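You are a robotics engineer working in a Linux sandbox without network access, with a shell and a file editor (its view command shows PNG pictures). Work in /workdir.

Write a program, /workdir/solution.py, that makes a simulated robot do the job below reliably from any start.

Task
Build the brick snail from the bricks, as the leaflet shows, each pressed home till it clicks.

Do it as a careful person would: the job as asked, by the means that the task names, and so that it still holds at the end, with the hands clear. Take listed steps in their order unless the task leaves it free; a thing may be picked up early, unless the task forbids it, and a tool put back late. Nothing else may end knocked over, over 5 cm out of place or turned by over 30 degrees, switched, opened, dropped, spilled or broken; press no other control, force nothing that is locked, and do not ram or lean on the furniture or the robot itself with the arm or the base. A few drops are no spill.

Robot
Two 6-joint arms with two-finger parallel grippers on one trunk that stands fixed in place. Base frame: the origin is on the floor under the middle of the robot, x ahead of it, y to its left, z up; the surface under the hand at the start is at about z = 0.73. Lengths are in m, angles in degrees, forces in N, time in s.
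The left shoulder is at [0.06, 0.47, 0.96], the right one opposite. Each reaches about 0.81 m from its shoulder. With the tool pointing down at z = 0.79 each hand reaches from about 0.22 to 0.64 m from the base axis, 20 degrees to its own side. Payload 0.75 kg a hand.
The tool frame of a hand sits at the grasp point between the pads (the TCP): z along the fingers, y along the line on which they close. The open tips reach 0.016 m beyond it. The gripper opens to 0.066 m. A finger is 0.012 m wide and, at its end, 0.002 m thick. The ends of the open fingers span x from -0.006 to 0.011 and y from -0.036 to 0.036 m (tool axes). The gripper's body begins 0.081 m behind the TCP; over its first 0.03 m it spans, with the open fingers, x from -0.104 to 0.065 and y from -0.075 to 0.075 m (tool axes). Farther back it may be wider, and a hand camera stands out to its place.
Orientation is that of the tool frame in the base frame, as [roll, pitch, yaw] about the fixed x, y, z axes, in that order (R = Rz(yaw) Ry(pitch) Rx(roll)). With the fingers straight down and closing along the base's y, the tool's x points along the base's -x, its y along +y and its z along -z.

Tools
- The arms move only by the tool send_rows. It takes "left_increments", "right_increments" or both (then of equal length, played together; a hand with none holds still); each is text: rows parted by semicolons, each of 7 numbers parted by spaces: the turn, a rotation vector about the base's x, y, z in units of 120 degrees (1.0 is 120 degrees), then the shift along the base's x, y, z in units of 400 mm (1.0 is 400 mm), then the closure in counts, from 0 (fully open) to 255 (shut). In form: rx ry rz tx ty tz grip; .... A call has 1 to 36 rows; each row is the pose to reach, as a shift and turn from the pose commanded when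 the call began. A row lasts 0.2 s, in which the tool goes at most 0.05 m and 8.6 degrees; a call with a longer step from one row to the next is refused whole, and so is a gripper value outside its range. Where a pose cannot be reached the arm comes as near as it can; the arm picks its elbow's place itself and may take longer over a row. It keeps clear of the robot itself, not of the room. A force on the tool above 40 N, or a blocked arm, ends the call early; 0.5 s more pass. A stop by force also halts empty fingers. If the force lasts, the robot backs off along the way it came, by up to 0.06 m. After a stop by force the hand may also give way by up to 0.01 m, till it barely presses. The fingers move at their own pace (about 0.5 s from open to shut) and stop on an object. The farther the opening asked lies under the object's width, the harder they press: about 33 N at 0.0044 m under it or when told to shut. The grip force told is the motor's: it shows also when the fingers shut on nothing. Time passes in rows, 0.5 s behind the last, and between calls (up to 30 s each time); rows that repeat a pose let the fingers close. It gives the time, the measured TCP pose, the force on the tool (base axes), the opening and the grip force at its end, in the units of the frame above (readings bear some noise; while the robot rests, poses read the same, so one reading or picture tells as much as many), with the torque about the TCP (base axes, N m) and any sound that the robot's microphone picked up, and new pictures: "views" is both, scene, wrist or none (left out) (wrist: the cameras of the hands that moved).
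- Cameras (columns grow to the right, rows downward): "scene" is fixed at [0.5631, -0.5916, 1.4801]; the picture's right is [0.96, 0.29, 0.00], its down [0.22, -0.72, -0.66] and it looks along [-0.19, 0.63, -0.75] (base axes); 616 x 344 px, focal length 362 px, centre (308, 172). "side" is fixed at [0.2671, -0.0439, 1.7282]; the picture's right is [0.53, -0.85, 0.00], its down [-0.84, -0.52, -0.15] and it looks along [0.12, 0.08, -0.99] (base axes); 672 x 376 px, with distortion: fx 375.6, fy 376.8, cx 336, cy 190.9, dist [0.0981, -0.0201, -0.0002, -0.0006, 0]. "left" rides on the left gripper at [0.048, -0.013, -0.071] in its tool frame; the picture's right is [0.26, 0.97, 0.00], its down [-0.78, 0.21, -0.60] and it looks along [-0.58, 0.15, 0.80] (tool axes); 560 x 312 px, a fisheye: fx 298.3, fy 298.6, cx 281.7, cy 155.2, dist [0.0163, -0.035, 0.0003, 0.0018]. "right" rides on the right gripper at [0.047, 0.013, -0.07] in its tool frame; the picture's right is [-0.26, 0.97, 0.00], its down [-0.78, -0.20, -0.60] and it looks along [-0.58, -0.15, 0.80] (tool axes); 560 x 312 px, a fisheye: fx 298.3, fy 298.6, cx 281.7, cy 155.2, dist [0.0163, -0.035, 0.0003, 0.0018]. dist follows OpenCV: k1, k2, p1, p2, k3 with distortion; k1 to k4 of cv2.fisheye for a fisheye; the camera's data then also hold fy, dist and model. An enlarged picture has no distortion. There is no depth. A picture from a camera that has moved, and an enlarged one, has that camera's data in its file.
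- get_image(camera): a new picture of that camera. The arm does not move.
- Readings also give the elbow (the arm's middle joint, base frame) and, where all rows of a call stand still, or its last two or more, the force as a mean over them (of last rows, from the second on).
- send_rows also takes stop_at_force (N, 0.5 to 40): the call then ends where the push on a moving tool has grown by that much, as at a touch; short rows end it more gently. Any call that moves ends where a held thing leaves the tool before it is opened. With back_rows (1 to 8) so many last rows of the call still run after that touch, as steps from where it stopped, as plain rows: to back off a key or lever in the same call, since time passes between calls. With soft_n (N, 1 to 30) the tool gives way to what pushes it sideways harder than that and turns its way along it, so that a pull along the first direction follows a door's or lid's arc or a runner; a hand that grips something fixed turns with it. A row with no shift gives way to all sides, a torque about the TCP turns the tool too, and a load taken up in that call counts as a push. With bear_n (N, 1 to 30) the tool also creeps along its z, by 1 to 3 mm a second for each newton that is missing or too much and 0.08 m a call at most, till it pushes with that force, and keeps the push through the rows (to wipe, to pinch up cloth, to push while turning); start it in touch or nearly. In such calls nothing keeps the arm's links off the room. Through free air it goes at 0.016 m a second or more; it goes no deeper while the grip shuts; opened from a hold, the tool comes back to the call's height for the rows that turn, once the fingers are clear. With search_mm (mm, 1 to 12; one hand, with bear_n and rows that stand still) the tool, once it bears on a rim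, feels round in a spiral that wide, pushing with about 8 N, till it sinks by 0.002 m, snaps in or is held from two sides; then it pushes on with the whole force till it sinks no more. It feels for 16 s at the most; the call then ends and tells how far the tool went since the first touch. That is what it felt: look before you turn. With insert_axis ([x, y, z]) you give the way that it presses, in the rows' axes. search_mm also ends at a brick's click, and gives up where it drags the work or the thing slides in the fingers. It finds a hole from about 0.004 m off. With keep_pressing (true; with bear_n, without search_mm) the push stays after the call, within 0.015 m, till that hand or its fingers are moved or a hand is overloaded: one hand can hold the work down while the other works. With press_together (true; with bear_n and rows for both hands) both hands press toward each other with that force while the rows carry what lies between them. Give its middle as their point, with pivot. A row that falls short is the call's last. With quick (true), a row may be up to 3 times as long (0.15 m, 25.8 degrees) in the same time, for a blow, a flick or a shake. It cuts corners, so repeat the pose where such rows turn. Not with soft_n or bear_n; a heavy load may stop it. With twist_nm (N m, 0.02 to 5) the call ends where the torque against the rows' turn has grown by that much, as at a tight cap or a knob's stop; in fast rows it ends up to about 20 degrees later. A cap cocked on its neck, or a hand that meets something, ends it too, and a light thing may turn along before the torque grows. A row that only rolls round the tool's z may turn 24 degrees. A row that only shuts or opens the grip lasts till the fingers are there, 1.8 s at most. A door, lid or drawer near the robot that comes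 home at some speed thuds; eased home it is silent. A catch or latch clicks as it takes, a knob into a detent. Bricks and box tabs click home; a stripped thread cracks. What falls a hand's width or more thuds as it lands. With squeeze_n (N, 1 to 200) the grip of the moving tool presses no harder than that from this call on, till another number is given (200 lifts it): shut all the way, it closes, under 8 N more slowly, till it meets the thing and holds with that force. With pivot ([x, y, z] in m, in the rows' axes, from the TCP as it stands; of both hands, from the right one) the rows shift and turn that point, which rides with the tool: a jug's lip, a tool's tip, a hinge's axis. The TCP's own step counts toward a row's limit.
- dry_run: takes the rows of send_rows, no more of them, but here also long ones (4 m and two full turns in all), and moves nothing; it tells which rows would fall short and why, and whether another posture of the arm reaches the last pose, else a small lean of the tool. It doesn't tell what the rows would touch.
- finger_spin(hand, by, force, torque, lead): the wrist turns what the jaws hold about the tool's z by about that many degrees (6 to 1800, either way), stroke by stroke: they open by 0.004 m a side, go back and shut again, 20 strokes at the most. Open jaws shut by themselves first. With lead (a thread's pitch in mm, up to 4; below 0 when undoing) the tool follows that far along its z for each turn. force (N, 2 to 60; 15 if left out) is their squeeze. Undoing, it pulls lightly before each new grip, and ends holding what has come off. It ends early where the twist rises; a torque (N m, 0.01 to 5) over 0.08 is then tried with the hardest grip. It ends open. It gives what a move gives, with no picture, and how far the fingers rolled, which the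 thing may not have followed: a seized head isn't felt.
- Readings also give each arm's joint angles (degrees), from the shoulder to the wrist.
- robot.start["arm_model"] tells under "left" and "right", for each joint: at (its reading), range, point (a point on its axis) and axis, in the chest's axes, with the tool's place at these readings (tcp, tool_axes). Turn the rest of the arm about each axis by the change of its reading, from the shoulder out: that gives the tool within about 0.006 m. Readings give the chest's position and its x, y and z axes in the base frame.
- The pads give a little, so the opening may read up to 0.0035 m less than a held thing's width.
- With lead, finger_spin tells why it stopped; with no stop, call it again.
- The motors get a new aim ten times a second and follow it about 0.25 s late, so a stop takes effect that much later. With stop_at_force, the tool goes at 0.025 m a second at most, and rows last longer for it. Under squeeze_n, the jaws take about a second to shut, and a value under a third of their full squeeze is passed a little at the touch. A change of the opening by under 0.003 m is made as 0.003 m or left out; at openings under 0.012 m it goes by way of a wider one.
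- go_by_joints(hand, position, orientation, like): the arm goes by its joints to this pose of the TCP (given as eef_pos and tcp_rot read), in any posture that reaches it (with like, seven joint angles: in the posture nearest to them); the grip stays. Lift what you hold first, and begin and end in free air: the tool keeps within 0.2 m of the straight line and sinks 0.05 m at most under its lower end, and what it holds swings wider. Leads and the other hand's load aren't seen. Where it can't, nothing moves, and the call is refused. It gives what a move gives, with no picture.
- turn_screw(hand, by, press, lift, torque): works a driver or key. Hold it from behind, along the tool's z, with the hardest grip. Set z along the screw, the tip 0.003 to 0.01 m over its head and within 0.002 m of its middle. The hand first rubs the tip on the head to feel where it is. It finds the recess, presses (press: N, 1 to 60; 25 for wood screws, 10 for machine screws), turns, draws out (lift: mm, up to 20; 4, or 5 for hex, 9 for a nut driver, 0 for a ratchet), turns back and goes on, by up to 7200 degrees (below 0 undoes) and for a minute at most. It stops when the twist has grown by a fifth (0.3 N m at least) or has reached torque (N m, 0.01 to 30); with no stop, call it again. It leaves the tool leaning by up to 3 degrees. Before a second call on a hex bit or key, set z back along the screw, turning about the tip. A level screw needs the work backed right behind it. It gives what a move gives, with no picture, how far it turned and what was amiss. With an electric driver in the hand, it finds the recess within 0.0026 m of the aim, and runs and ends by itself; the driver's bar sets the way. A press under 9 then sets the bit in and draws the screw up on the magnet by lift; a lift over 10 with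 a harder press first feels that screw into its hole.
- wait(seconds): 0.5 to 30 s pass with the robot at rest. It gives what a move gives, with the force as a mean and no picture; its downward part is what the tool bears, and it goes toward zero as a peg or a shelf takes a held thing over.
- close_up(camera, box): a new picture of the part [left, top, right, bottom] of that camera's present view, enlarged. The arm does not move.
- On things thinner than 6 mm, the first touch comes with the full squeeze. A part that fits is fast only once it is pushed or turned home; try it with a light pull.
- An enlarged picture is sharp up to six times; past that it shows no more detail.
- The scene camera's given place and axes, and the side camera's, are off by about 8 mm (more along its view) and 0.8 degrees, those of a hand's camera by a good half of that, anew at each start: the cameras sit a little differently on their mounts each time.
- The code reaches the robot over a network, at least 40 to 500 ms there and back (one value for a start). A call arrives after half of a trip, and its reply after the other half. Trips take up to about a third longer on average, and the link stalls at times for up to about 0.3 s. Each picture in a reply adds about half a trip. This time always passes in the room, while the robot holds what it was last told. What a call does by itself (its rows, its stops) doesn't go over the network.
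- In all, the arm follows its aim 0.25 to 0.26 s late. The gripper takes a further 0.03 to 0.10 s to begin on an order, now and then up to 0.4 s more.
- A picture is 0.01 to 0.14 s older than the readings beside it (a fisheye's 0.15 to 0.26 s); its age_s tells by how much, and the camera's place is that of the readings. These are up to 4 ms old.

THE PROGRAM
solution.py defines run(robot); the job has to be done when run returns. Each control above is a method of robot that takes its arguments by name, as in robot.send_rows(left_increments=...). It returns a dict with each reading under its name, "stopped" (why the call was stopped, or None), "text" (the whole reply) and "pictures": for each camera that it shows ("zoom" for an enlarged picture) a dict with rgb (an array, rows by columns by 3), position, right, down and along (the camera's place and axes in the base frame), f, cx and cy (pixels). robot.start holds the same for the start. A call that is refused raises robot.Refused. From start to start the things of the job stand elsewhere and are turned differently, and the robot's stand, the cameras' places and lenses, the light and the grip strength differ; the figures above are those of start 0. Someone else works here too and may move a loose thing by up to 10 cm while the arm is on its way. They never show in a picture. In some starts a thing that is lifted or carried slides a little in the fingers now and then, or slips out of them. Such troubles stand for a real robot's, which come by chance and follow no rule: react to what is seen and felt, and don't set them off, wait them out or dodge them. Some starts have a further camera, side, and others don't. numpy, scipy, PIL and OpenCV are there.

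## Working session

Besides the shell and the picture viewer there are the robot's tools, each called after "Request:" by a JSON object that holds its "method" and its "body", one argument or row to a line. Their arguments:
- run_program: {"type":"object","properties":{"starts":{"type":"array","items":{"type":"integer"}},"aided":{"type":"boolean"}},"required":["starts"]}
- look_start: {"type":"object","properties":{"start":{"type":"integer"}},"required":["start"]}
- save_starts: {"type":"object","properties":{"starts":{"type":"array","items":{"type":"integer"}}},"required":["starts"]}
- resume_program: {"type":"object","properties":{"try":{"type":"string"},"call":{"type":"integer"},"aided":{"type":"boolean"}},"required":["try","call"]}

Start 0 reads:
time: 0.0
left_eef_pos: [0.3258, 0.136, 1.0336]
left_tcp_rot: [179.2, -0.5, 179.8]
left_ft_force: [0.4, -0.7, 0.5]
left_moment: [-0.03, -0.03, 0.03]
left_gripper_width: 0.066
left_grip_force: 0.1
left_joint angles: [51.5, 14.0, 0.0, 76.7, 0.0, 90.3, 51.3]
left_elbow: [0.141, 0.368, 1.2369]
right_eef_pos: [0.3282, -0.1292, 1.0051]
right_tcp_rot: [-179.3, -0.4, -179.8]
right_ft_force: [-0.6, -1.0, -0.2]
right_moment: [0.02, -0.02, -0.01]
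right_gripper_width: 0.066
right_grip_force: 0.1
right_joint angles: [51.8, 15.6, 0.0, 79.8, -0.1, 85.5, 51.6]
right_elbow: [0.145, -0.3609, 1.233]
chest position: [0.0, 0.0, 0.96]
chest axes: [[1.0, 0.0, 0.0], [0.0, 1.0, 0.0], [0.0, 0.0, 1.0]]
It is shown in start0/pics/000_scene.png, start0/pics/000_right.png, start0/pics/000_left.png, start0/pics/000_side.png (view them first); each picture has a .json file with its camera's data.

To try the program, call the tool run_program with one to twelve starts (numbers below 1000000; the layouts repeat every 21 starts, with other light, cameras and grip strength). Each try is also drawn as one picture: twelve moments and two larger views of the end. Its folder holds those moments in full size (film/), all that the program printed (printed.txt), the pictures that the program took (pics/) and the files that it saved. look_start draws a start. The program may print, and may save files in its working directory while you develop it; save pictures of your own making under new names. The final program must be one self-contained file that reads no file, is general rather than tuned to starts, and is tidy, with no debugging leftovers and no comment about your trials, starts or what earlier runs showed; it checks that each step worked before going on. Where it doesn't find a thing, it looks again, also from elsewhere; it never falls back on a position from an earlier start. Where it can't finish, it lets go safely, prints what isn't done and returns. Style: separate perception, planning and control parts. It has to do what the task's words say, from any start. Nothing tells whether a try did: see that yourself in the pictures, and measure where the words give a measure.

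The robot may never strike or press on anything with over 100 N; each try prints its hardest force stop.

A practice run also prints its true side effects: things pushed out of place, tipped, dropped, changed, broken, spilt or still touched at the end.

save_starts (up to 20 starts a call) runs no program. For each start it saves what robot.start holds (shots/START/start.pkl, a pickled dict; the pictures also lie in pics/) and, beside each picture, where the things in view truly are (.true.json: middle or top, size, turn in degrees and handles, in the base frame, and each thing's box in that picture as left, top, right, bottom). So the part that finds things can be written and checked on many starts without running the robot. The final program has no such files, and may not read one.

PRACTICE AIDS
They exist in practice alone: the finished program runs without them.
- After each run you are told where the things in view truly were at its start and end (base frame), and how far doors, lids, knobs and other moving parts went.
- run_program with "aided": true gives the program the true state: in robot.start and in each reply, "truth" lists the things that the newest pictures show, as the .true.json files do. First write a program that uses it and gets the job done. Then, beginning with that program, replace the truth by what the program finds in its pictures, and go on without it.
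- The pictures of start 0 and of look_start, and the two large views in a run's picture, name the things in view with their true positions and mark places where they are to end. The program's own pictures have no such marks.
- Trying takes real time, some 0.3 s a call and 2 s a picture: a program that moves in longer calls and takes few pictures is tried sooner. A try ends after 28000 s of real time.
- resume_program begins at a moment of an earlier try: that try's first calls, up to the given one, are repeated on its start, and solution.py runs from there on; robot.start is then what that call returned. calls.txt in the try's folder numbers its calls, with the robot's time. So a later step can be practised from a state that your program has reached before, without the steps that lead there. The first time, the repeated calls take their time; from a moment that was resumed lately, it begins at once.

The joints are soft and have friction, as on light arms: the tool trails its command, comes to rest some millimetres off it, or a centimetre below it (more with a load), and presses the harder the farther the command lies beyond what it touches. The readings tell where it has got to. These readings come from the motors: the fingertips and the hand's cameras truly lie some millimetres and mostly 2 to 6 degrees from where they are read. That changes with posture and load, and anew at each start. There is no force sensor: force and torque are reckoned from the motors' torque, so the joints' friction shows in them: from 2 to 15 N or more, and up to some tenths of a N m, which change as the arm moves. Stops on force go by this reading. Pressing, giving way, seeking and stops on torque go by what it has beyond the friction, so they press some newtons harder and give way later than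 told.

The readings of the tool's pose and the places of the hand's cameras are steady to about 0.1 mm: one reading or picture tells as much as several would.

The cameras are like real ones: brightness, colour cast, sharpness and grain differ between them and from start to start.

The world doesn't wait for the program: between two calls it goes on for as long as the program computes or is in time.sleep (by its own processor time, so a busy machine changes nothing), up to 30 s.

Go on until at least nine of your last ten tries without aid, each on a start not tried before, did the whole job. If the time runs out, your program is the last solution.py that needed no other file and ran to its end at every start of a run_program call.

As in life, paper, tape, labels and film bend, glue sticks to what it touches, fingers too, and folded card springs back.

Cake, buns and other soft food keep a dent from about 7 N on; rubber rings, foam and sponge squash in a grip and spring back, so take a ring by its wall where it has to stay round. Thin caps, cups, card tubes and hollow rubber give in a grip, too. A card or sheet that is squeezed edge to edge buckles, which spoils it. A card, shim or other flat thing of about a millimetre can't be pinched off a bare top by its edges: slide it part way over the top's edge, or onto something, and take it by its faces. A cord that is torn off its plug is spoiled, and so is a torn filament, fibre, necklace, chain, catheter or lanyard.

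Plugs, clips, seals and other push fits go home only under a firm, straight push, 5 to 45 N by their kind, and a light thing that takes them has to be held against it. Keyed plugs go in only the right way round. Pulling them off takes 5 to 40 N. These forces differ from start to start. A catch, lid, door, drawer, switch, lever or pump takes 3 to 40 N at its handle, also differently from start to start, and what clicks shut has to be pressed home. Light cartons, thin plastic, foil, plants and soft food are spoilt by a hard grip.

```bash
cd /workdir; ls -laR . | head -50; for f in start0/pics/*.json; do echo $f; cat $f; echo; done; nproc; free -g; python3 -c "import cv2, numpy, scipy; print(cv2.__version__, numpy.__version__, scipy.__version__)"; pip list 2>/dev/null
```

```text
.:
total 16
drwxr-xr-x  4 agent agent 4096 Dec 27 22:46 .
drwxr-xr-x 22 root  root  4096 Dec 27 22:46 ..
drwxr-xr-x  2 agent agent 4096 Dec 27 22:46 pics
drwxr-xr-x  3 agent agent 4096 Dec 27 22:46 start0

./pics:
total 8
drwxr-xr-x 2 agent agent 4096 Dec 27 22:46 .
drwxr-xr-x 4 agent agent 4096 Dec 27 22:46 ..

./start0:
total 12
drwxr-xr-x 3 agent agent 4096 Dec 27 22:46 .
drwxr-xr-x 4 agent agent 4096 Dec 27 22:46 ..
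drwxr-xr-x 2 agent agent 4096 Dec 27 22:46 pics

./start0/pics:
total 1368
drwxr-xr-x 2 agent agent   4096 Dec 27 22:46 .
drwxr-xr-x 3 agent agent   4096 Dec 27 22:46 ..
-rw-r--r-- 1 agent agent    272 Jan  1  1970 000_left.json
-rw-r--r-- 1 agent agent 300552 Jan  1  1970 000_left.png
-rw-r--r-- 1 agent agent    276 Jan  1  1970 000_right.json
-rw-r--r-- 1 agent agent 282843 Jan  1  1970 000_right.png
-rw-r--r-- 1 agent agent    195 Jan  1  1970 000_scene.json
-rw-r--r-- 1 agent agent 363482 Jan  1  1970 000_scene.png
-rw-r--r-- 1 agent agent    279 Jan  1  1970 000_side.json
-rw-r--r-- 1 agent agent 421821 Jan  1  1970 000_side.png
start0/pics/000_left.json
{"position": [0.2783, 0.1226, 1.1048], "right": [-0.2525, 0.9675, 0.0156], "down": [0.7826, 0.1947, 0.5913], "along": [0.569, 0.1615, -0.8063], "f": 298.3, "cx": 281.7, "cy": 155.2, "fy": 298.6, "dist": [0.0163, -0.035, 0.0003, 0.0018], "model": "fisheye", "age_s": 0.257}
start0/pics/000_right.json
{"position": [0.2806, -0.1157, 1.0755], "right": [0.2527, 0.9675, -0.0143], "down": [0.7814, -0.1953, 0.5927], "along": [0.5706, -0.1609, -0.8053], "f": 298.3, "cx": 281.7, "cy": 155.2, "fy": 298.6, "dist": [0.0163, -0.035, 0.0003, 0.0018], "model": "fisheye", "age_s": 0.255}
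start0/pics/000_scene.json
{"position": [0.5631, -0.5916, 1.4801], "right": [0.9574, 0.2888, 0.0], "down": [0.2178, -0.7219, -0.6568], "along": [-0.1897, 0.6288, -0.754], "f": 362.0, "cx": 308.0, "cy": 172.0, "age_s": 0.1}
start0/pics/000_side.json
{"position": [0.2671, -0.0439, 1.7282], "right": [0.5275, -0.8495, 0.0], "down": [-0.8404, -0.5218, -0.1464], "along": [0.1244, 0.0772, -0.9892], "f": 375.6, "cx": 336.0, "cy": 190.9, "fy": 376.8, "dist": [0.0981, -0.0201, -0.0002, -0.0006, 0], "model": "radial", "age_s": 0.107}
2
               total        used        free      shared  buff/cache   available
Mem:               3           0           3           0           0           3
Swap:              0           0           0
4.12.0 2.3.5 1.16.1
```

View /workdir/start0/pics/000_scene.png

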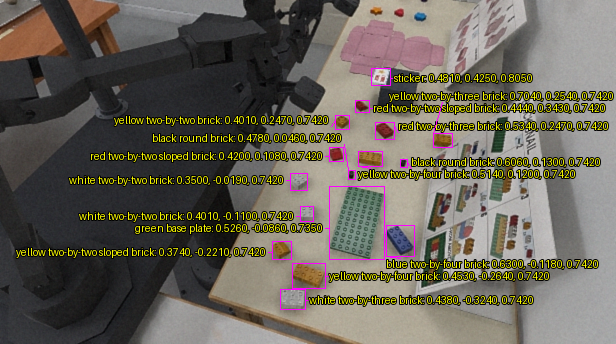

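View /workdir/start0/pics/000_right.png

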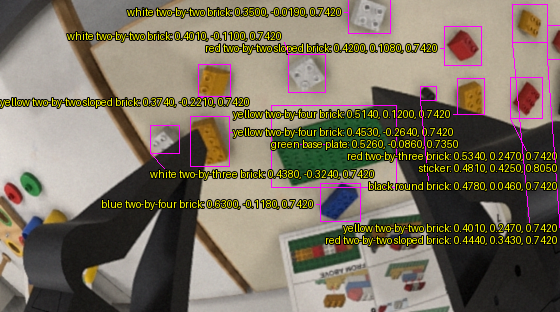

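View /workdir/start0/pics/000_left.png

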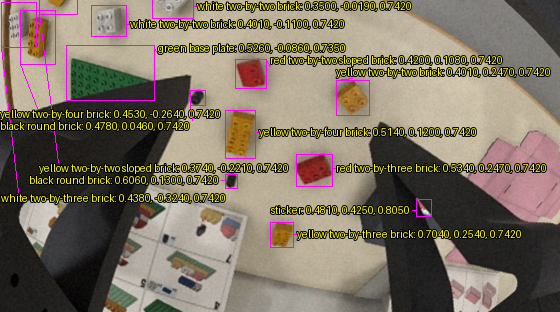

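View /workdir/start0/pics/000_side.png

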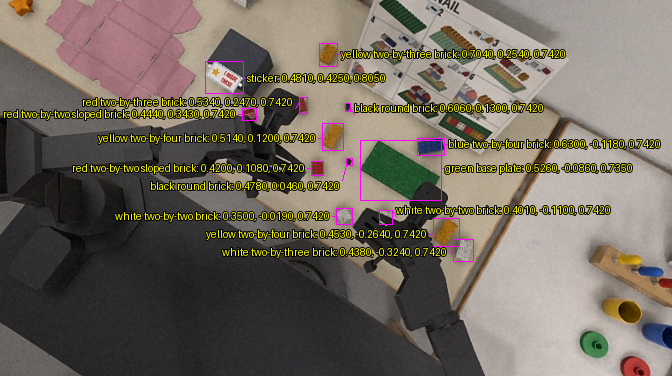

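Request:
{"method": "save_starts", "body": {
  "starts": [0,1,2,3,4,5,6,7,8,9,10,11,12,13,14,15,16,17,18,19]
}}

```text
shots/0: start.pkl, pics/000_scene.true.json, pics/000_right.true.json, pics/000_left.true.json, pics/000_side.true.json
shots/1: start.pkl, pics/000_scene.true.json, pics/000_right.true.json, pics/000_left.true.json, pics/000_side.true.json
shots/2: start.pkl, pics/000_scene.true.json, pics/000_right.true.json, pics/000_left.true.json, pics/000_side.true.json
shots/3: start.pkl, pics/000_scene.true.json, pics/000_right.true.json, pics/000_left.true.json, pics/000_side.true.json
shots/4: start.pkl, pics/000_scene.true.json, pics/000_right.true.json, pics/000_left.true.json, pics/000_side.true.json
shots/5: start.pkl, pics/000_scene.true.json, pics/000_right.true.json, pics/000_left.true.json, pics/000_side.true.json
shots/6: start.pkl, pics/000_scene.true.json, pics/000_right.true.json, pics/000_left.true.json, pics/000_side.true.json
shots/7: start.pkl, pics/000_scene.true.json, pics/000_right.true.json, pics/000_left.true.json, pics/000_side.true.json
shots/8: start.pkl, pics/000_scene.true.json, pics/000_right.true.json, pics/000_left.true.json, pics/000_side.true.json
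shots/9: start.pkl, pics/000_scene.true.json, pics/000_right.true.json, pics/000_left.true.json, pics/000_side.true.json
shots/10: start.pkl, pics/000_scene.true.json, pics/000_right.true.json, pics/000_left.true.json, pics/000_side.true.json
shots/11: start.pkl, pics/000_scene.true.json, pics/000_right.true.json, pics/000_left.true.json, pics/000_side.true.json
shots/12: start.pkl, pics/000_scene.true.json, pics/000_right.true.json, pics/000_left.true.json, pics/000_side.true.json
shots/13: start.pkl, pics/000_scene.true.json, pics/000_right.true.json, pics/000_left.true.json, pics/000_side.true.json
shots/14: start.pkl, pics/000_scene.true.json, pics/000_right.true.json, pics/000_left.true.json, pics/000_side.true.json
shots/15: start.pkl, pics/000_scene.true.json, pics/000_right.true.json, pics/000_left.true.json, pics/000_side.true.json
shots/16: start.pkl, pics/000_scene.true.json, pics/000_right.true.json, pics/000_left.true.json, pics/000_side.true.json
shots/17: start.pkl, pics/000_scene.true.json, pics/000_right.true.json, pics/000_left.true.json, pics/000_side.true.json
shots/18: start.pkl, pics/000_scene.true.json, pics/000_right.true.json, pics/000_left.true.json, pics/000_side.true.json
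shots/19: start.pkl, pics/000_scene.true.json, pics/000_right.true.json, pics/000_left.true.json, pics/000_side.true.json
```

```bash
cd /workdir; cat > solution.py <<'EOF'
import numpy as np, cv2
def run(robot):
    print(robot.start.keys())
    print(robot.start['text'])
    print(robot.start['arm_model'])
    print([m for m in dir(robot) if not m.startswith('_')])
    for i,box in enumerate([[410,100,570,300],[440,110,540,180],[425,160,535,230],[415,220,535,300],[430,160,490,220],[470,160,530,220]]):
        r=robot.close_up(camera='scene',box=box)
        print(r['text'])
        print({k:(v.shape if hasattr(v,'shape') else v) for k,v in r['pictures']['zoom'].items()})
    if 'side' in robot.start['pictures']:
        for box in [[350,0,560,150],[360,0,460,90],[420,20,520,110],[460,50,560,140]]:
            r=robot.close_up(camera='side',box=box)
EOF
```

```text
(no output)
```

Request:
{"method": "run_program", "body": {
  "starts": [0],
  "aided": true
}}

```text
start 0: the program ran to its end; ended at 4 s after 10 calls; force stops 0; side effects: none; picture: runs/002_start0/film.png
truly, at the start (base frame, m): green base plate middle [0.526, -0.086, 0.735], turned -90.0 degrees; yellow two-by-two sloped brick middle [0.374, -0.221, 0.742], turned 52.0 degrees; yellow two-by-four brick middle [0.514, 0.12, 0.742], turned 5.0 degrees; yellow two-by-four brick middle [0.453, -0.264, 0.742], turned 176.0 degrees; red two-by-three brick middle [0.534, 0.247, 0.742], turned 137.0 degrees; white two-by-three brick middle [0.438, -0.324, 0.742], turned -167.0 degrees; yellow two-by-two brick middle [0.401, 0.247, 0.742], turned -29.0 degrees; white two-by-two brick middle [0.35, -0.019, 0.742], turned 149.0 degrees; blue two-by-four brick middle [0.63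, -0.118, 0.742], turned 132.0 degrees; red two-by-two sloped brick middle [0.42, 0.108, 0.742], turned -55.0 degrees; white two-by-two brick middle [0.401, -0.11, 0.742], turned -165.0 degrees; red two-by-two sloped brick middle [0.444, 0.343, 0.742], turned 46.0 degrees; yellow two-by-three brick middle [0.704, 0.254, 0.742], turned 5.0 degrees; black round brick middle [0.606, 0.13, 0.742], turned 20.0 degrees; black round brick middle [0.478, 0.046, 0.742], turned 173.0 degrees; sticker middle [0.481, 0.425, 0.805], turned -90.0 degrees
truly, at the end (base frame, m): green base plate middle [0.526, -0.086, 0.735], turned -90.0 degrees; yellow two-by-two sloped brick middle [0.374, -0.221, 0.742], turned 52.0 degrees; yellow two-by-four brick middle [0.514, 0.12, 0.742], turned 5.0 degrees; yellow two-by-four brick middle [0.453, -0.264, 0.742], turned 176.0 degrees; red two-by-three brick middle [0.534, 0.247, 0.742], turned 137.0 degrees; white two-by-three brick middle [0.438, -0.324, 0.742], turned -167.0 degrees; yellow two-by-two brick middle [0.401, 0.247, 0.742], turned -29.0 degrees; white two-by-two brick middle [0.35, -0.019, 0.742], turned 149.0 degrees; blue two-by-four brick middle [0.63, -0.118, 0.742], turned 132.0 degrees; red two-by-two sloped brick middle [0.42, 0.108, 0.742], turned -55.0 degrees; white two-by-two brick middle [0.401, -0.11, 0.742], turned -165.0 degrees; red two-by-two sloped brick middle [0.444, 0.343, 0.742], turned 46.0 degrees; yellow two-by-three brick middle [0.704, 0.254, 0.742], turned 5.0 degrees; black round brick middle [0.606, 0.13, 0.742], turned 20.0 degrees; black round brick middle [0.478, 0.046, 0.742], turned 173.0 degrees; sticker middle [0.481, 0.425, 0.805], turned -90.0 degrees
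[-104.0, 70.0], [0.0, 0.0], [2.0, 178.0], [-175.0, 175.0], [-105.0, 126.0], [-175.0, 175.0]], 'point': [[0.06, 0.47, -0.048], [0.06, 0.47, 0.0], [0.06, 0.47, 0.0], [0.1411, 0.368, 0.2767], [0.2657, 0.2115, 0.2744], [0.3279, 0.1333, 0.2732], [0.3268, 0.1347, 0.1685]], 'axis': [[0.0, 0.0, -1.0], [0.7825, 0.6226, 0.0], [0.0, 0.0, 0.0], [0.7825, 0.6226, 0.0], [-0.6226, 0.7825, 0.0117], [0.7825, 0.6226, 0.0003], [0.0104, -0.0135, 0.9999]], 'slides': [False, False, False, False, False, False, False], 'tcp': [0.3259, 0.136, 0.0735], 'tool_axes': [[-0.9999, 0.0032, 0.0096], [0.0033, 0.9999, 0.0134], [-0.0096, 0.0135, -0.9999]]}, 'right': {'at': [51.83, 15.61, 0.0, 79.75, -0.07, 85.5, 51.56], 'range': [[-175.0, 175.0], [-104.0, 70.0], [0.0, 0.0], [2.0, 178.0], [-175.0, 175.0], [-105.0, 126.0], [-175.0, 175.0]], 'point': [[0.06, -0.47, -0.0481], [0.06, -0.47, 0.0], [0.06, -0.47, 0.0], [0.1453, -0.3614, 0.2729], [0.2684, -0.2049, 0.2542], [0.3299, -0.1266, 0.2448], [0.3291, -0.1279, 0.1401]], 'axis': [[0.0, 0.0, 1.0], [-0.7861, 0.618, 0.0], [0.0, 0.0, 0.0], [-0.7861, 0.618, 0.0], [0.6153, 0.7827, -0.0935], [-0.7862, 0.618, -0.0011], [-0.0084, -0.0126, -0.9999]], 'slides': [False, False, False, False, False, False, False], 'tcp': [0.3283, -0.1291, 0.0451], 'tool_axes': [[-1.0, -0.0039, 0.0077], [-0.004, 0.9999, -0.0125], [-0.0076, -0.0126, -0.9999]]}}
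['Refused', 'start']
1.72 times; it has an f, cx and cy of its own
{'position': (3,), 'right': (3,), 'down': (3,), 'along': (3,), 'f': 622.6, 'cx': 86.2, 'cy': 123.8, 'age_s': 0.071, 'rgb': (344, 616, 3)}
4.91 times; it has an f, cx and cy of its own
{'position': (3,), 'right': (3,), 'down': (3,), 'along': (3,), 'f': 1778.8, 'cx': -586.4, 'cy': 304.7, 'age_s': 0.083, 'rgb': (344, 616, 3)}
4.91 times; it has an f, cx and cy of its own
{'position': (3,), 'right': (3,), 'down': (3,), 'along': (3,), 'f': 1778.8, 'cx': -537.3, 'cy': 59.0, 'age_s': 0.094, 'rgb': (344, 616, 3)}
4.30 times; it has an f, cx and cy of its own
{'position': (3,), 'right': (3,), 'down': (3,), 'along': (3,), 'f': 1556.5, 'cx': -410.1, 'cy': -206.4, 'age_s': 0.086, 'rgb': (344, 616, 3)}
5.73 times; it has an f, cx and cy of its own
{'position': (3,), 'right': (3,), 'down': (3,), 'along': (3,), 'f': 2075.3, 'cx': -563.5, 'cy': 68.8, 'age_s': 0.088, 'rgb': (344, 616, 3)}
5.73 times; it has an f, cx and cy of its own
{'position': (3,), 'right': (3,), 'down': (3,), 'along': (3,), 'f': 2075.3, 'cx': -792.8, 'cy': 68.8, 'age_s': 0.079, 'rgb': (344, 616, 3)}
```

```bash
cd /workdir; ls -R runs | head -60; cat runs/002_start0/printed.txt | head -60; cat runs/002_start0/calls.txt; cat shots/0/pics/000_scene.true.json
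```

```text
runs:
002_start0

runs/002_start0:
calls.txt
film
film.png
pics
printed.txt
solution.py

runs/002_start0/film:
00_0s.png
01_0s.png
02_0s.png
03_0s.png
04_0s.png
05_0s.png
06_4s.png
07_4s.png
08_4s.png
09_4s.png
10_4s.png
11_4s.png

runs/002_start0/pics:
000_left.json
000_left.png
000_right.json
000_right.png
000_scene.json
000_scene.png
000_side.json
000_side.png
001_zoom.json
001_zoom.png
002_zoom.json
002_zoom.png
003_zoom.json
003_zoom.png
004_zoom.json
004_zoom.png
005_zoom.json
005_zoom.png
006_zoom.json
006_zoom.png
007_zoom.json
007_zoom.png
008_zoom.json
008_zoom.png
009_zoom.json
009_zoom.png
010_zoom.json
010_zoom.png
dict_keys(['stopped', 'text', 'time', 'left_eef_pos', 'left_tcp_rot', 'left_ft_force', 'left_moment', 'left_gripper_width', 'left_grip_force', 'left_joint angles', 'left_elbow', 'right_eef_pos', 'right_tcp_rot', 'right_ft_force', 'right_moment', 'right_gripper_width', 'right_grip_force', 'right_joint angles', 'right_elbow', 'chest position', 'chest axes', 'truth', 'pictures', 'arm_model'])
time: 0.0
left_eef_pos: [0.3258, 0.136, 1.0336]
left_tcp_rot: [179.2, -0.5, 179.8]
left_ft_force: [0.4, -0.7, 0.5]
left_moment: [-0.03, -0.03, 0.03]
left_gripper_width: 0.066
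left_grip_force: 0.1
left_joint angles: [51.5, 14.0, 0.0, 76.7, 0.0, 90.3, 51.3]
left_elbow: [0.141, 0.368, 1.2369]
right_eef_pos: [0.3282, -0.1292, 1.0051]
right_tcp_rot: [-179.3, -0.4, -179.8]
right_ft_force: [-0.6, -1.0, -0.2]
right_moment: [0.02, -0.02, -0.01]
right_gripper_width: 0.066
right_grip_force: 0.1
right_joint angles: [51.8, 15.6, 0.0, 79.8, -0.1, 85.5, 51.6]
right_elbow: [0.145, -0.3609, 1.233]
chest position: [0.0, 0.0, 0.96]
chest axes: [[1.0, 0.0, 0.0], [0.0, 1.0, 0.0], [0.0, 0.0, 1.0]]
{'left': {'at': [51.49, 13.99, 0.01, 76.68, -0.02, 90.3, 51.26], 'range': [[-175.0, 175.0], [-104.0, 70.0], [0.0, 0.0], [2.0, 178.0], [-175.0, 175.0], [-105.0, 126.0], [-175.0, 175.0]], 'point': [[0.06, 0.47, -0.048], [0.06, 0.47, 0.0], [0.06, 0.47, 0.0], [0.1411, 0.368, 0.2767], [0.2657, 0.2115, 0.2744], [0.3279, 0.1333, 0.2732], [0.3268, 0.1347, 0.1685]], 'axis': [[0.0, 0.0, -1.0], [0.7825, 0.6226, 0.0], [0.0, 0.0, 0.0], [0.7825, 0.6226, 0.0], [-0.6226, 0.7825, 0.0117], [0.7825, 0.6226, 0.0003], [0.0104, -0.0135, 0.9999]], 'slides': [False, False, False, False, False, False, False], 'tcp': [0.3259, 0.136, 0.0735], 'tool_axes': [[-0.9999, 0.0032, 0.0096], [0.0033, 0.9999, 0.0134], [-0.0096, 0.0135, -0.9999]]}, 'right': {'at': [51.83, 15.61, 0.0, 79.75, -0.07, 85.5, 51.56], 'range': [[-175.0, 175.0], [-104.0, 70.0], [0.0, 0.0], [2.0, 178.0], [-175.0, 175.0], [-105.0, 126.0], [-175.0, 175.0]], 'point': [[0.06, -0.47, -0.0481], [0.06, -0.47, 0.0], [0.06, -0.47, 0.0], [0.1453, -0.3614, 0.2729], [0.2684, -0.2049, 0.2542], [0.3299, -0.1266, 0.2448], [0.3291, -0.1279, 0.1401]], 'axis': [[0.0, 0.0, 1.0], [-0.7861, 0.618, 0.0], [0.0, 0.0, 0.0], [-0.7861, 0.618, 0.0], [0.6153, 0.7827, -0.0935], [-0.7862, 0.618, -0.0011], [-0.0084, -0.0126, -0.9999]], 'slides': [False, False, False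, False, False, False, False], 'tcp': [0.3283, -0.1291, 0.0451], 'tool_axes': [[-1.0, -0.0039, 0.0077], [-0.004, 0.9999, -0.0125], [-0.0076, -0.0126, -0.9999]]}}
['Refused', 'start']
1.72 times; it has an f, cx and cy of its own
{'position': (3,), 'right': (3,), 'down': (3,), 'along': (3,), 'f': 622.6, 'cx': 86.2, 'cy': 123.8, 'age_s': 0.071, 'rgb': (344, 616, 3)}
4.91 times; it has an f, cx and cy of its own
{'position': (3,), 'right': (3,), 'down': (3,), 'along': (3,), 'f': 1778.8, 'cx': -586.4, 'cy': 304.7, 'age_s': 0.083, 'rgb': (344, 616, 3)}
4.91 times; it has an f, cx and cy of its own
{'position': (3,), 'right': (3,), 'down': (3,), 'along': (3,), 'f': 1778.8, 'cx': -537.3, 'cy': 59.0, 'age_s': 0.094, 'rgb': (344, 616, 3)}
4.30 times; it has an f, cx and cy of its own
{'position': (3,), 'right': (3,), 'down': (3,), 'along': (3,), 'f': 1556.5, 'cx': -410.1, 'cy': -206.4, 'age_s': 0.086, 'rgb': (344, 616, 3)}
5.73 times; it has an f, cx and cy of its own
{'position': (3,), 'right': (3,), 'down': (3,), 'along': (3,), 'f': 2075.3, 'cx': -563.5, 'cy': 68.8, 'age_s': 0.088, 'rgb': (344, 616, 3)}
5.73 times; it has an f, cx and cy of its own
{'position': (3,), 'right': (3,), 'down': (3,), 'along': (3,), 'f': 2075.3, 'cx': -792.8, 'cy': 68.8, 'age_s': 0.079, 'rgb': (344, 616, 3)}
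1 0.2 s close_up
2 0.6 s close_up
3 1.0 s close_up
4 1.4 s close_up
5 1.8 s close_up
6 2.2 s close_up
7 2.6 s close_up
8 3.0 s close_up
9 3.4 s close_up
10 3.7 s close_up
{"time_s": 0.0, "things": [{"name": "green base plate", "centre": [0.526, -0.086, 0.735], "size": [0.192, 0.096, 0.011], "yaw": -90.0, "tilt": 0, "foot_top_z": [0.73, 0.741], "box": [329, 186, 384, 259]}, {"name": "yellow two-by-two sloped brick", "centre": [0.374, -0.221, 0.742], "size": [0.032, 0.032, 0.023], "yaw": 52.0, "tilt": 0, "foot_top_z": [0.73, 0.753], "box": [272, 241, 291, 259]}, {"name": "yellow two-by-four brick", "centre": [0.514, 0.12, 0.742], "size": [0.064, 0.032, 0.023], "yaw": 5.0, "tilt": 0, "foot_top_z": [0.73, 0.753], "box": [358, 151, 382, 166]}, {"name": "yellow two-by-four brick", "centre": [0.453, -0.264, 0.742], "size": [0.064, 0.032, 0.023], "yaw": 176.0, "tilt": 0, "foot_top_z": [0.73, 0.753], "box": [292, 263, 325, 288]}, {"name": "red two-by-three brick", "centre": [0.534, 0.247, 0.742], "size": [0.048, 0.032, 0.023], "yaw": 137.0, "tilt": 0, "foot_top_z": [0.73, 0.753], "box": [375, 122, 394, 139]}, {"name": "white two-by-three brick", "centre": [0.438, -0.324, 0.742], "size": [0.048, 0.032, 0.023], "yaw": -167.0, "tilt": 0, "foot_top_z": [0.73, 0.753], "box": [280, 289, 305, 309]}, {"name": "yellow two-by-two brick", "centre": [0.401, 0.247, 0.742], "size": [0.032, 0.032, 0.023], "yaw": -29.0, "tilt": 0, "foot_top_z": [0.73, 0.753], "box": [335, 115, 349, 129]}, {"name": "white two-by-two brick", "centre": [0.35, -0.019, 0.742], "size": [0.032, 0.032, 0.023], "yaw": 149.0, "tilt": 0, "foot_top_z": [0.73, 0.753], "box": [290, 173, 307, 190]}, {"name": "blue two-by-four brick", "centre": [0.63, -0.118, 0.742], "size": [0.064, 0.032, 0.023], "yaw": 132.0, "tilt": 0, "foot_top_z":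 [0.73, 0.753], "box": [386, 225, 414, 256]}, {"name": "red two-by-two sloped brick", "centre": [0.42, 0.108, 0.742], "size": [0.032, 0.032, 0.023], "yaw": -55.0, "tilt": 0, "foot_top_z": [0.73, 0.753], "box": [329, 147, 343, 161]}, {"name": "white two-by-two brick", "centre": [0.401, -0.11, 0.742], "size": [0.032, 0.032, 0.023], "yaw": -165.0, "tilt": 0, "foot_top_z": [0.73, 0.753], "box": [300, 206, 313, 221]}, {"name": "red two-by-two sloped brick", "centre": [0.444, 0.343, 0.742], "size": [0.032, 0.032, 0.023], "yaw": 46.0, "tilt": 0, "foot_top_z": [0.73, 0.753], "box": [355, 100, 369, 112]}, {"name": "yellow two-by-three brick", "centre": [0.704, 0.254, 0.742], "size": [0.048, 0.032, 0.023], "yaw": 5.0, "tilt": 0, "foot_top_z": [0.73, 0.753], "box": [433, 133, 452, 147]}, {"name": "black round brick", "centre": [0.606, 0.13, 0.742], "size": [0.016, 0.016, 0.023], "yaw": 20.0, "tilt": 0, "foot_top_z": [0.73, 0.753], "box": [400, 159, 407, 167]}, {"name": "black round brick", "centre": [0.478, 0.046, 0.742], "size": [0.016, 0.016, 0.023], "yaw": 173.0, "tilt": 0, "foot_top_z": [0.73, 0.753], "box": [348, 170, 355, 179]}, {"name": "sticker", "centre": [0.481, 0.425, 0.805], "size": [0.084, 0.046, 0.0], "yaw": -90.0, "tilt": 0, "foot_top_z": [0.805, 0.806], "box": [371, 68, 390, 85]}]}
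```

View /workdir/runs/002_start0/film.png

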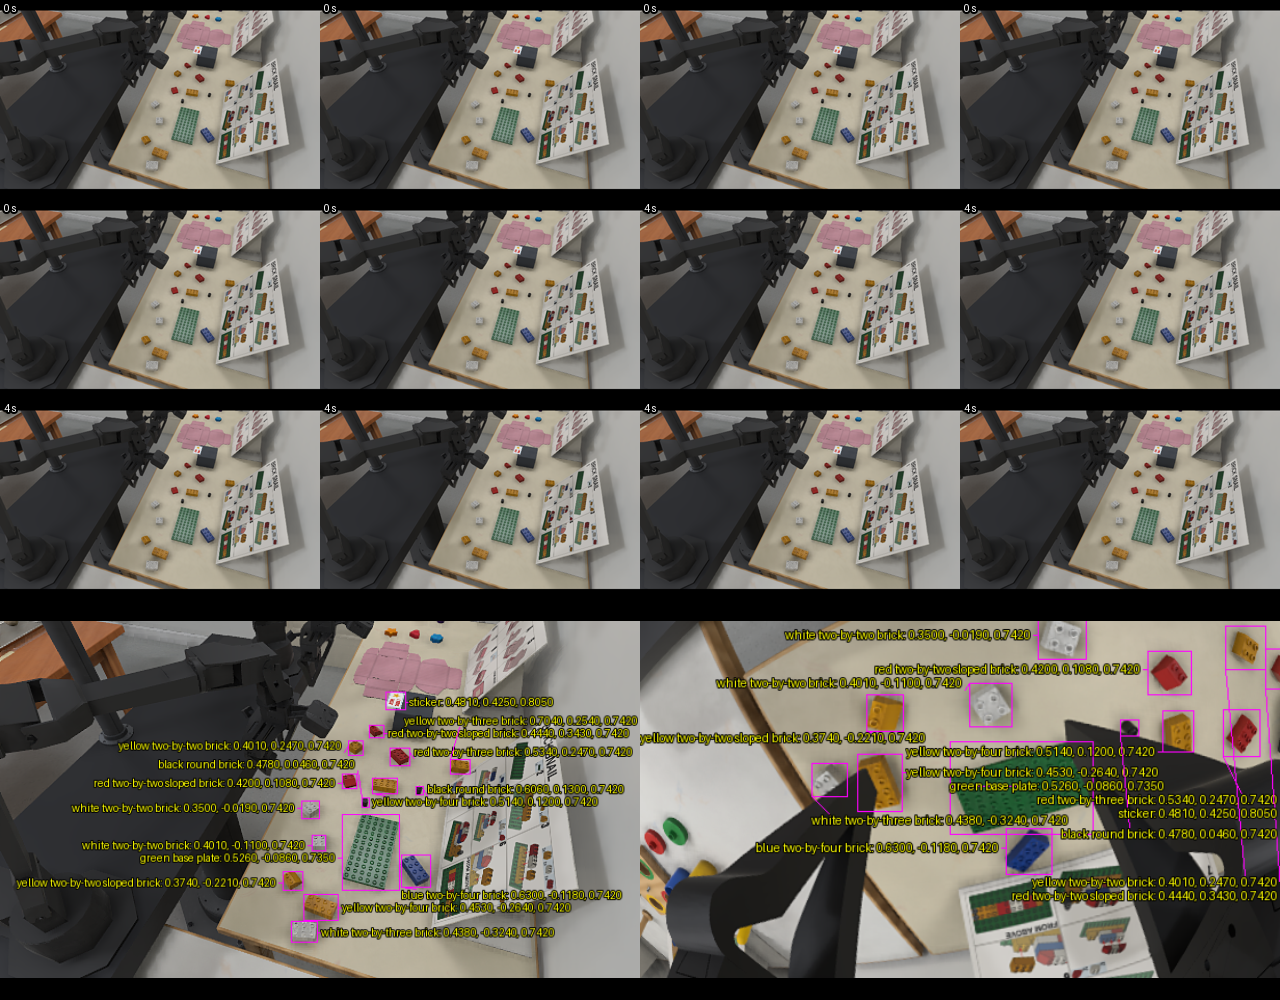

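```bash
cd /workdir; python3 -c "
import cv2,numpy as np
d='runs/002_start0/pics/'
ims=[cv2.imread(d+'%03d_zoom.png'%i) for i in range(1,11)]
a=np.vstack([np.hstack(ims[0:2]),np.hstack(ims[2:4]),np.hstack(ims[4:6])])
cv2.imwrite('/tmp/a.png',a)
a=np.vstack([np.hstack(ims[6:8]),np.hstack(ims[8:10])])
cv2.imwrite('/tmp/b.png',a)
"
```

```text
(no output)
```

View /tmp/a.png

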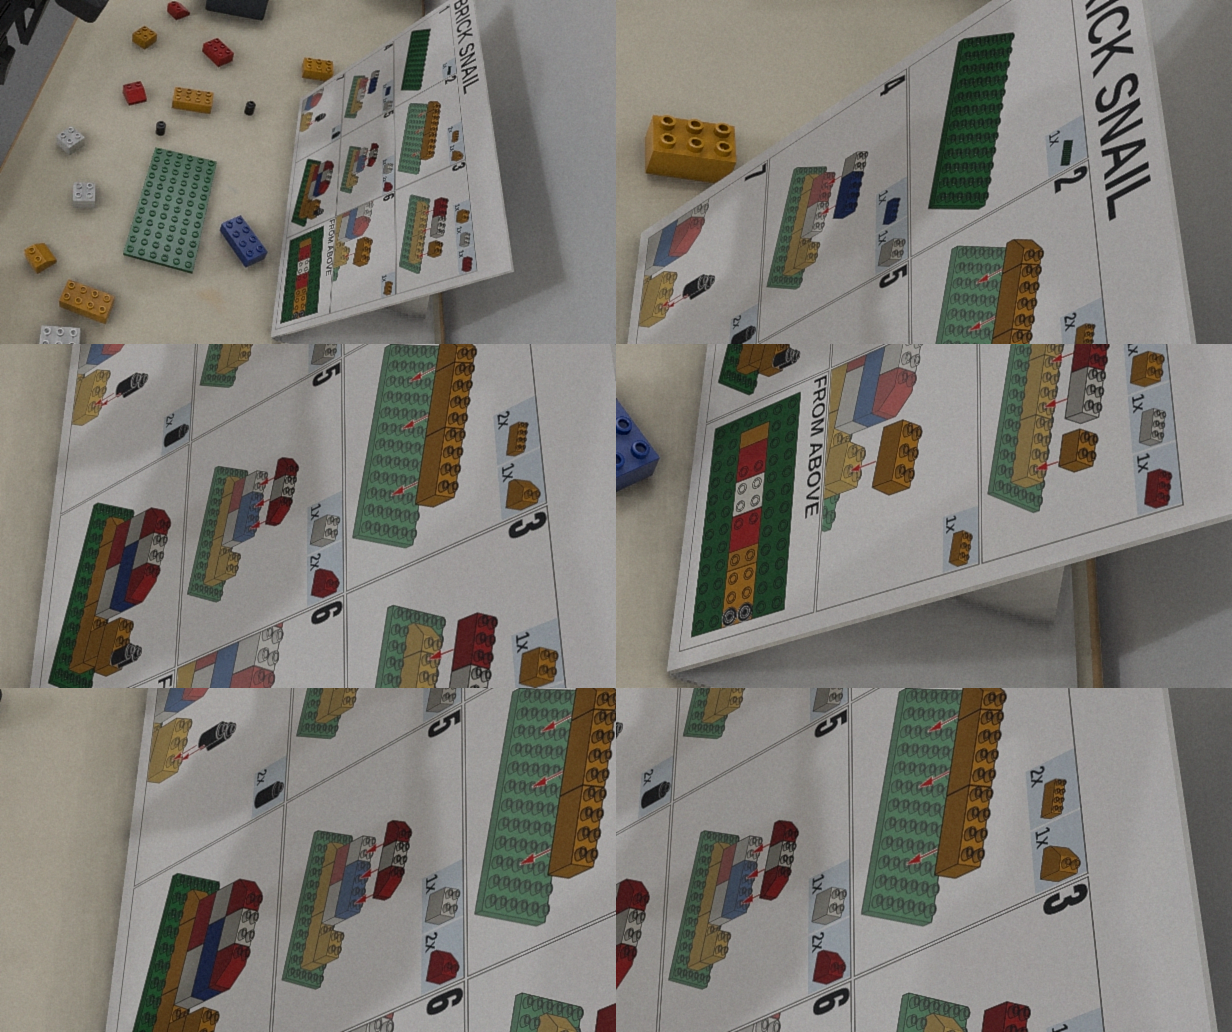

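View /tmp/b.png

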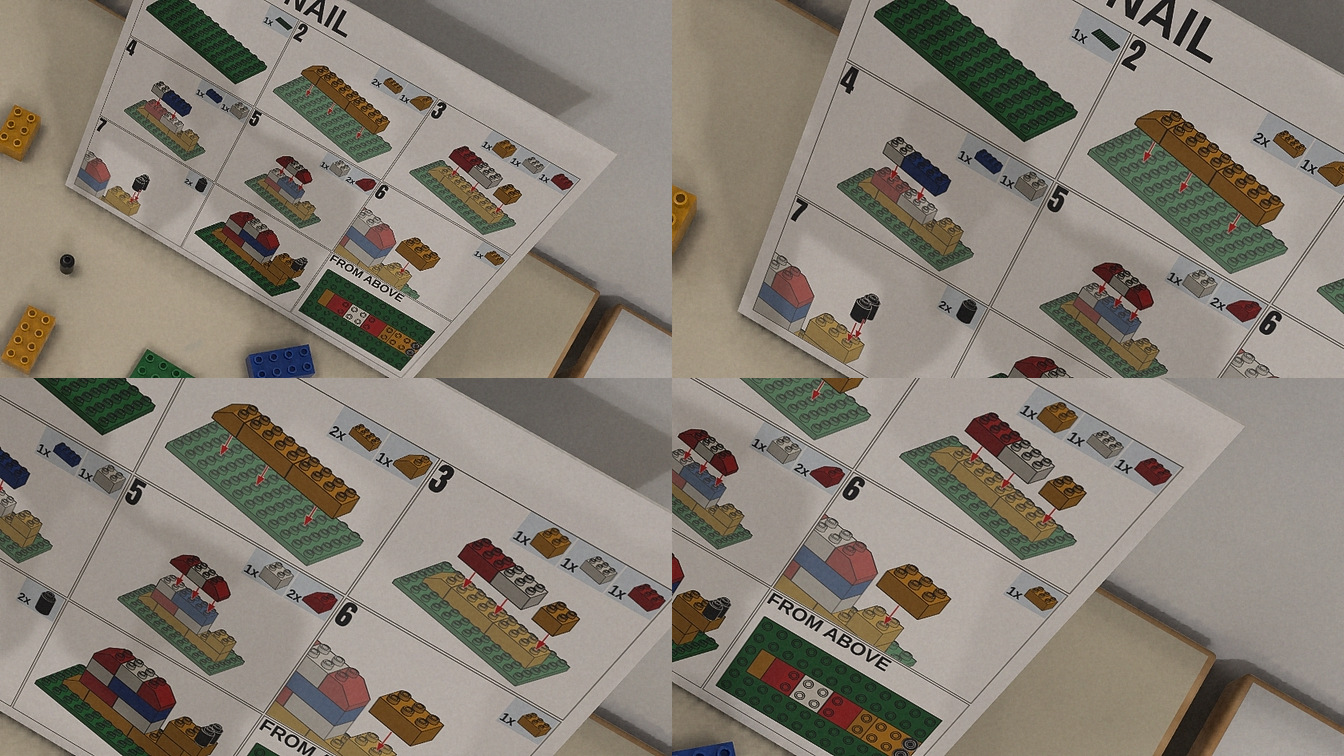

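```bash
cd /workdir; python3 -c "
import json,glob,collections,pickle
for s in range(20):
    th={}
    P=pickle.load(open(f'shots/{s}/start.pkl','rb'))
    best=[]
    for f in glob.glob(f'shots/{s}/pics/*.true.json'):
        t=json.load(open(f))['things']
        for x in t:
            th[(x['name'],tuple(x['centre']))]=x
    c=collections.Counter(k[0] for k in th)
    pl=[x for x in th.values() if 'plate' in x['name']][0]
    print(s,list(P['pictures'].keys()),len(th),pl['centre'],pl['yaw'],P['left_eef_pos'],P['right_eef_pos'],P['chest position'])
    print('   ',sorted((k.replace('two-by-','2x').replace(' brick',''),v) for k,v in c.items()))
"
python3 -c "
import cv2,numpy as np
ims=[cv2.imread(f'/workdir/shots/{s}/pics/000_scene.png') for s in range(20)]
for k in range(2):
  a=np.vstack([np.hstack(ims[k*9+i*3:k*9+i*3+3]) for i in range(3)])
  cv2.imwrite(f'/tmp/s{k}.png',a)
"
```

```text
0 ['scene', 'right', 'left', 'side'] 16 [0.526, -0.086, 0.735] -90.0 [0.3258, 0.136, 1.0336] [0.3282, -0.1292, 1.0051] [0.0, 0.0, 0.96]
    [('black round', 2), ('blue 2xfour', 1), ('green base plate', 1), ('red 2xthree', 1), ('red 2xtwo sloped', 2), ('sticker', 1), ('white 2xthree', 1), ('white 2xtwo', 2), ('yellow 2xfour', 2), ('yellow 2xthree', 1), ('yellow 2xtwo', 1), ('yellow 2xtwo sloped', 1)]
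1 ['scene', 'right', 'left', 'side'] 15 [0.568, -0.123, 0.735] 92.0 [0.2852, 0.0396, 1.0544] [0.4007, -0.2981, 1.0682] [-0.0002, -0.0001, 0.9599]
    [('black round', 2), ('blue 2xfour', 1), ('green base plate', 1), ('red 2xthree', 1), ('red 2xtwo sloped', 2), ('white 2xthree', 1), ('white 2xtwo', 2), ('yellow 2xfour', 2), ('yellow 2xthree', 1), ('yellow 2xtwo', 1), ('yellow 2xtwo sloped', 1)]
2 ['scene', 'right', 'left', 'side'] 16 [0.506, -0.18, 0.735] -179.0 [0.2867, 0.0351, 1.0607] [0.4083, -0.2432, 0.9702] [-0.0001, 0.0, 0.96]
    [('black round', 2), ('blue 2xfour', 1), ('brick snail leaflet', 1), ('green base plate', 1), ('red 2xthree', 1), ('red 2xtwo sloped', 2), ('white 2xthree', 1), ('white 2xtwo', 2), ('yellow 2xfour', 2), ('yellow 2xthree', 1), ('yellow 2xtwo', 1), ('yellow 2xtwo sloped', 1)]
3 ['scene', 'right', 'left', 'side'] 16 [0.522, 0.095, 0.735] -103.0 [0.3288, 0.1285, 0.9876] [0.3183, -0.1519, 1.047] [-0.0001, -0.0001, 0.9601]
    [('black round', 2), ('blue 2xfour', 1), ('green base plate', 1), ('red 2xthree', 1), ('red 2xtwo sloped', 2), ('sticker', 1), ('white 2xthree', 1), ('white 2xtwo', 2), ('yellow 2xfour', 2), ('yellow 2xthree', 1), ('yellow 2xtwo', 1), ('yellow 2xtwo sloped', 1)]
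4 ['scene', 'right', 'left', 'side'] 16 [0.376, 0.054, 0.735] -174.0 [0.3733, 0.1864, 1.0181] [0.3371, -0.1035, 1.0362] [0.0001, 0.0001, 0.9599]
    [('black round', 2), ('blue 2xfour', 1), ('green base plate', 1), ('red 2xthree', 1), ('red 2xtwo sloped', 2), ('sticker', 1), ('white 2xthree', 1), ('white 2xtwo', 2), ('yellow 2xfour', 2), ('yellow 2xthree', 1), ('yellow 2xtwo', 1), ('yellow 2xtwo sloped', 1)]
5 ['scene', 'right', 'left', 'side'] 16 [0.447, -0.08, 0.735] 90.0 [0.3929, 0.1386, 0.9574] [0.3815, -0.1672, 0.9597] [-0.0001, -0.0001, 0.9599]
    [('black round', 2), ('blue 2xfour', 1), ('green base plate', 1), ('red 2xthree', 1), ('red 2xtwo sloped', 2), ('sticker', 1), ('white 2xthree', 1), ('white 2xtwo', 2), ('yellow 2xfour', 2), ('yellow 2xthree', 1), ('yellow 2xtwo', 1), ('yellow 2xtwo sloped', 1)]
6 ['scene', 'right', 'left', 'side'] 16 [0.381, -0.056, 0.735] 100.0 [0.365, 0.2026, 1.0213] [0.3261, -0.1345, 1.0286] [0.0, 0.0001, 0.9601]
    [('black round', 2), ('blue 2xfour', 1), ('green base plate', 1), ('red 2xthree', 1), ('red 2xtwo sloped', 2), ('sticker', 1), ('white 2xthree', 1), ('white 2xtwo', 2), ('yellow 2xfour', 2), ('yellow 2xthree', 1), ('yellow 2xtwo', 1), ('yellow 2xtwo sloped', 1)]
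7 ['scene', 'right', 'left', 'side'] 16 [0.46, 0.011, 0.735] -174.0 [0.3669, 0.1973, 0.9594] [0.3242, -0.1397, 1.028] [0.0001, 0.0002, 0.9599]
    [('black round', 2), ('blue 2xfour', 1), ('green base plate', 1), ('red 2xthree', 1), ('red 2xtwo sloped', 2), ('sticker', 1), ('white 2xthree', 1), ('white 2xtwo', 2), ('yellow 2xfour', 2), ('yellow 2xthree', 1), ('yellow 2xtwo', 1), ('yellow 2xtwo sloped', 1)]
8 ['scene', 'right', 'left', 'side'] 16 [0.424, -0.16, 0.735] -93.0 [0.2871, 0.0245, 1.037] [0.3508, -0.277, 0.9804] [0.0001, -0.0001, 0.96]
    [('black round', 2), ('blue 2xfour', 1), ('green base plate', 1), ('red 2xthree', 1), ('red 2xtwo sloped', 2), ('sticker', 1), ('white 2xthree', 1), ('white 2xtwo', 2), ('yellow 2xfour', 2), ('yellow 2xthree', 1), ('yellow 2xtwo', 1), ('yellow 2xtwo sloped', 1)]
9 ['scene', 'right', 'left', 'side'] 16 [0.491, 0.038, 0.735] 164.0 [0.3729, 0.1868, 0.9713] [0.3361, -0.1052, 1.0123] [0.0, 0.0001, 0.96]
    [('black round', 2), ('blue 2xfour', 1), ('green base plate', 1), ('red 2xthree', 1), ('red 2xtwo sloped', 2), ('sticker', 1), ('white 2xthree', 1), ('white 2xtwo', 2), ('yellow 2xfour', 2), ('yellow 2xthree', 1), ('yellow 2xtwo', 1), ('yellow 2xtwo sloped', 1)]
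10 ['scene', 'right', 'left', 'side'] 16 [0.36, -0.075, 0.735] -84.0 [0.346, 0.0663, 1.0224] [0.3611, -0.2096, 1.0218] [0.0001, -0.0, 0.9601]
    [('black round', 2), ('blue 2xfour', 1), ('green base plate', 1), ('red 2xthree', 1), ('red 2xtwo sloped', 2), ('sticker', 1), ('white 2xthree', 1), ('white 2xtwo', 2), ('yellow 2xfour', 2), ('yellow 2xthree', 1), ('yellow 2xtwo', 1), ('yellow 2xtwo sloped', 1)]
11 ['scene', 'right', 'left', 'side'] 16 [0.468, 0.063, 0.735] -120.0 [0.3673, 0.1974, 0.9845] [0.2797, -0.0701, 1.0605] [0.0, 0.0001, 0.96]
    [('black round', 2), ('blue 2xfour', 1), ('green base plate', 1), ('red 2xthree', 1), ('red 2xtwo sloped', 2), ('sticker', 1), ('white 2xthree', 1), ('white 2xtwo', 2), ('yellow 2xfour', 2), ('yellow 2xthree', 1), ('yellow 2xtwo', 1), ('yellow 2xtwo sloped', 1)]
12 ['scene', 'right', 'left', 'side'] 16 [0.401, 0.106, 0.735] -69.0 [0.3798, 0.2653, 0.9965] [0.3329, -0.1169, 1.0015] [-0.0002, 0.0001, 0.9601]
    [('black round', 2), ('blue 2xfour', 1), ('green base plate', 1), ('red 2xthree', 1), ('red 2xtwo sloped', 2), ('sticker', 1), ('white 2xthree', 1), ('white 2xtwo', 2), ('yellow 2xfour', 2), ('yellow 2xthree', 1), ('yellow 2xtwo', 1), ('yellow 2xtwo sloped', 1)]
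13 ['scene', 'right', 'left', 'side'] 16 [0.399, -0.145, 0.735] -93.0 [0.3412, 0.0879, 1.0239] [0.4752, -0.3273, 0.9906] [0.0001, 0.0, 0.9601]
    [('black round', 2), ('blue 2xfour', 1), ('green base plate', 1), ('red 2xthree', 1), ('red 2xtwo sloped', 2), ('sticker', 1), ('white 2xthree', 1), ('white 2xtwo', 2), ('yellow 2xfour', 2), ('yellow 2xthree', 1), ('yellow 2xtwo', 1), ('yellow 2xtwo sloped', 1)]
14 ['scene', 'right', 'left', 'side'] 16 [0.424, 0.111, 0.735] -102.0 [0.3937, 0.2215, 0.9712] [0.3245, -0.138, 0.9959] [-0.0, 0.0, 0.9599]
    [('black round', 2), ('blue 2xfour', 1), ('green base plate', 1), ('red 2xthree', 1), ('red 2xtwo sloped', 2), ('sticker', 1), ('white 2xthree', 1), ('white 2xtwo', 2), ('yellow 2xfour', 2), ('yellow 2xthree', 1), ('yellow 2xtwo', 1), ('yellow 2xtwo sloped', 1)]
15 ['scene', 'right', 'left', 'side'] 16 [0.437, 0.003, 0.735] 96.0 [0.4334, 0.2858, 0.967] [0.2807, -0.0647, 1.0442] [0.0001, -0.0001, 0.96]
    [('black round', 2), ('blue 2xfour', 1), ('green base plate', 1), ('red 2xthree', 1), ('red 2xtwo sloped', 2), ('sticker', 1), ('white 2xthree', 1), ('white 2xtwo', 2), ('yellow 2xfour', 2), ('yellow 2xthree', 1), ('yellow 2xtwo', 1), ('yellow 2xtwo sloped', 1)]
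16 ['scene', 'right', 'left', 'side'] 16 [0.584, -0.102, 0.735] -101.0 [0.2856, 0.0379, 1.0678] [0.4325, -0.3575, 0.9717] [-0.0, -0.0, 0.96]
    [('black round', 2), ('blue 2xfour', 1), ('green base plate', 1), ('red 2xthree', 1), ('red 2xtwo sloped', 2), ('sticker', 1), ('white 2xthree', 1), ('white 2xtwo', 2), ('yellow 2xfour', 2), ('yellow 2xthree', 1), ('yellow 2xtwo', 1), ('yellow 2xtwo sloped', 1)]
17 ['scene', 'right', 'left', 'side'] 16 [0.479, -0.122, 0.735] 161.0 [0.3864, 0.1546, 0.9806] [0.3831, -0.1634, 0.9768] [-0.0, -0.0001, 0.9599]
    [('black round', 2), ('blue 2xfour', 1), ('green base plate', 1), ('red 2xthree', 1), ('red 2xtwo sloped', 2), ('sticker', 1), ('white 2xthree', 1), ('white 2xtwo', 2), ('yellow 2xfour', 2), ('yellow 2xthree', 1), ('yellow 2xtwo', 1), ('yellow 2xtwo sloped', 1)]
18 ['scene', 'right', 'left', 'side'] 16 [0.529, -0.102, 0.735] 94.0 [0.3259, 0.1358, 1.0284] [0.3338, -0.1121, 0.9994] [-0.0001, -0.0, 0.9599]
    [('black round', 2), ('blue 2xfour', 1), ('green base plate', 1), ('red 2xthree', 1), ('red 2xtwo sloped', 2), ('sticker', 1), ('white 2xthree', 1), ('white 2xtwo', 2), ('yellow 2xfour', 2), ('yellow 2xthree', 1), ('yellow 2xtwo', 1), ('yellow 2xtwo sloped', 1)]
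19 ['scene', 'right', 'left', 'side'] 16 [0.453, -0.129, 0.735] 177.0 [0.3478, 0.0583, 1.0355] [0.37, -0.1925, 0.9746] [-0.0, -0.0, 0.9601]
    [('black round', 2), ('blue 2xfour', 1), ('brick snail leaflet', 1), ('green base plate', 1), ('red 2xthree', 1), ('red 2xtwo sloped', 2), ('white 2xthree', 1), ('white 2xtwo', 2), ('yellow 2xfour', 2), ('yellow 2xthree', 1), ('yellow 2xtwo', 1), ('yellow 2xtwo sloped', 1)]
```

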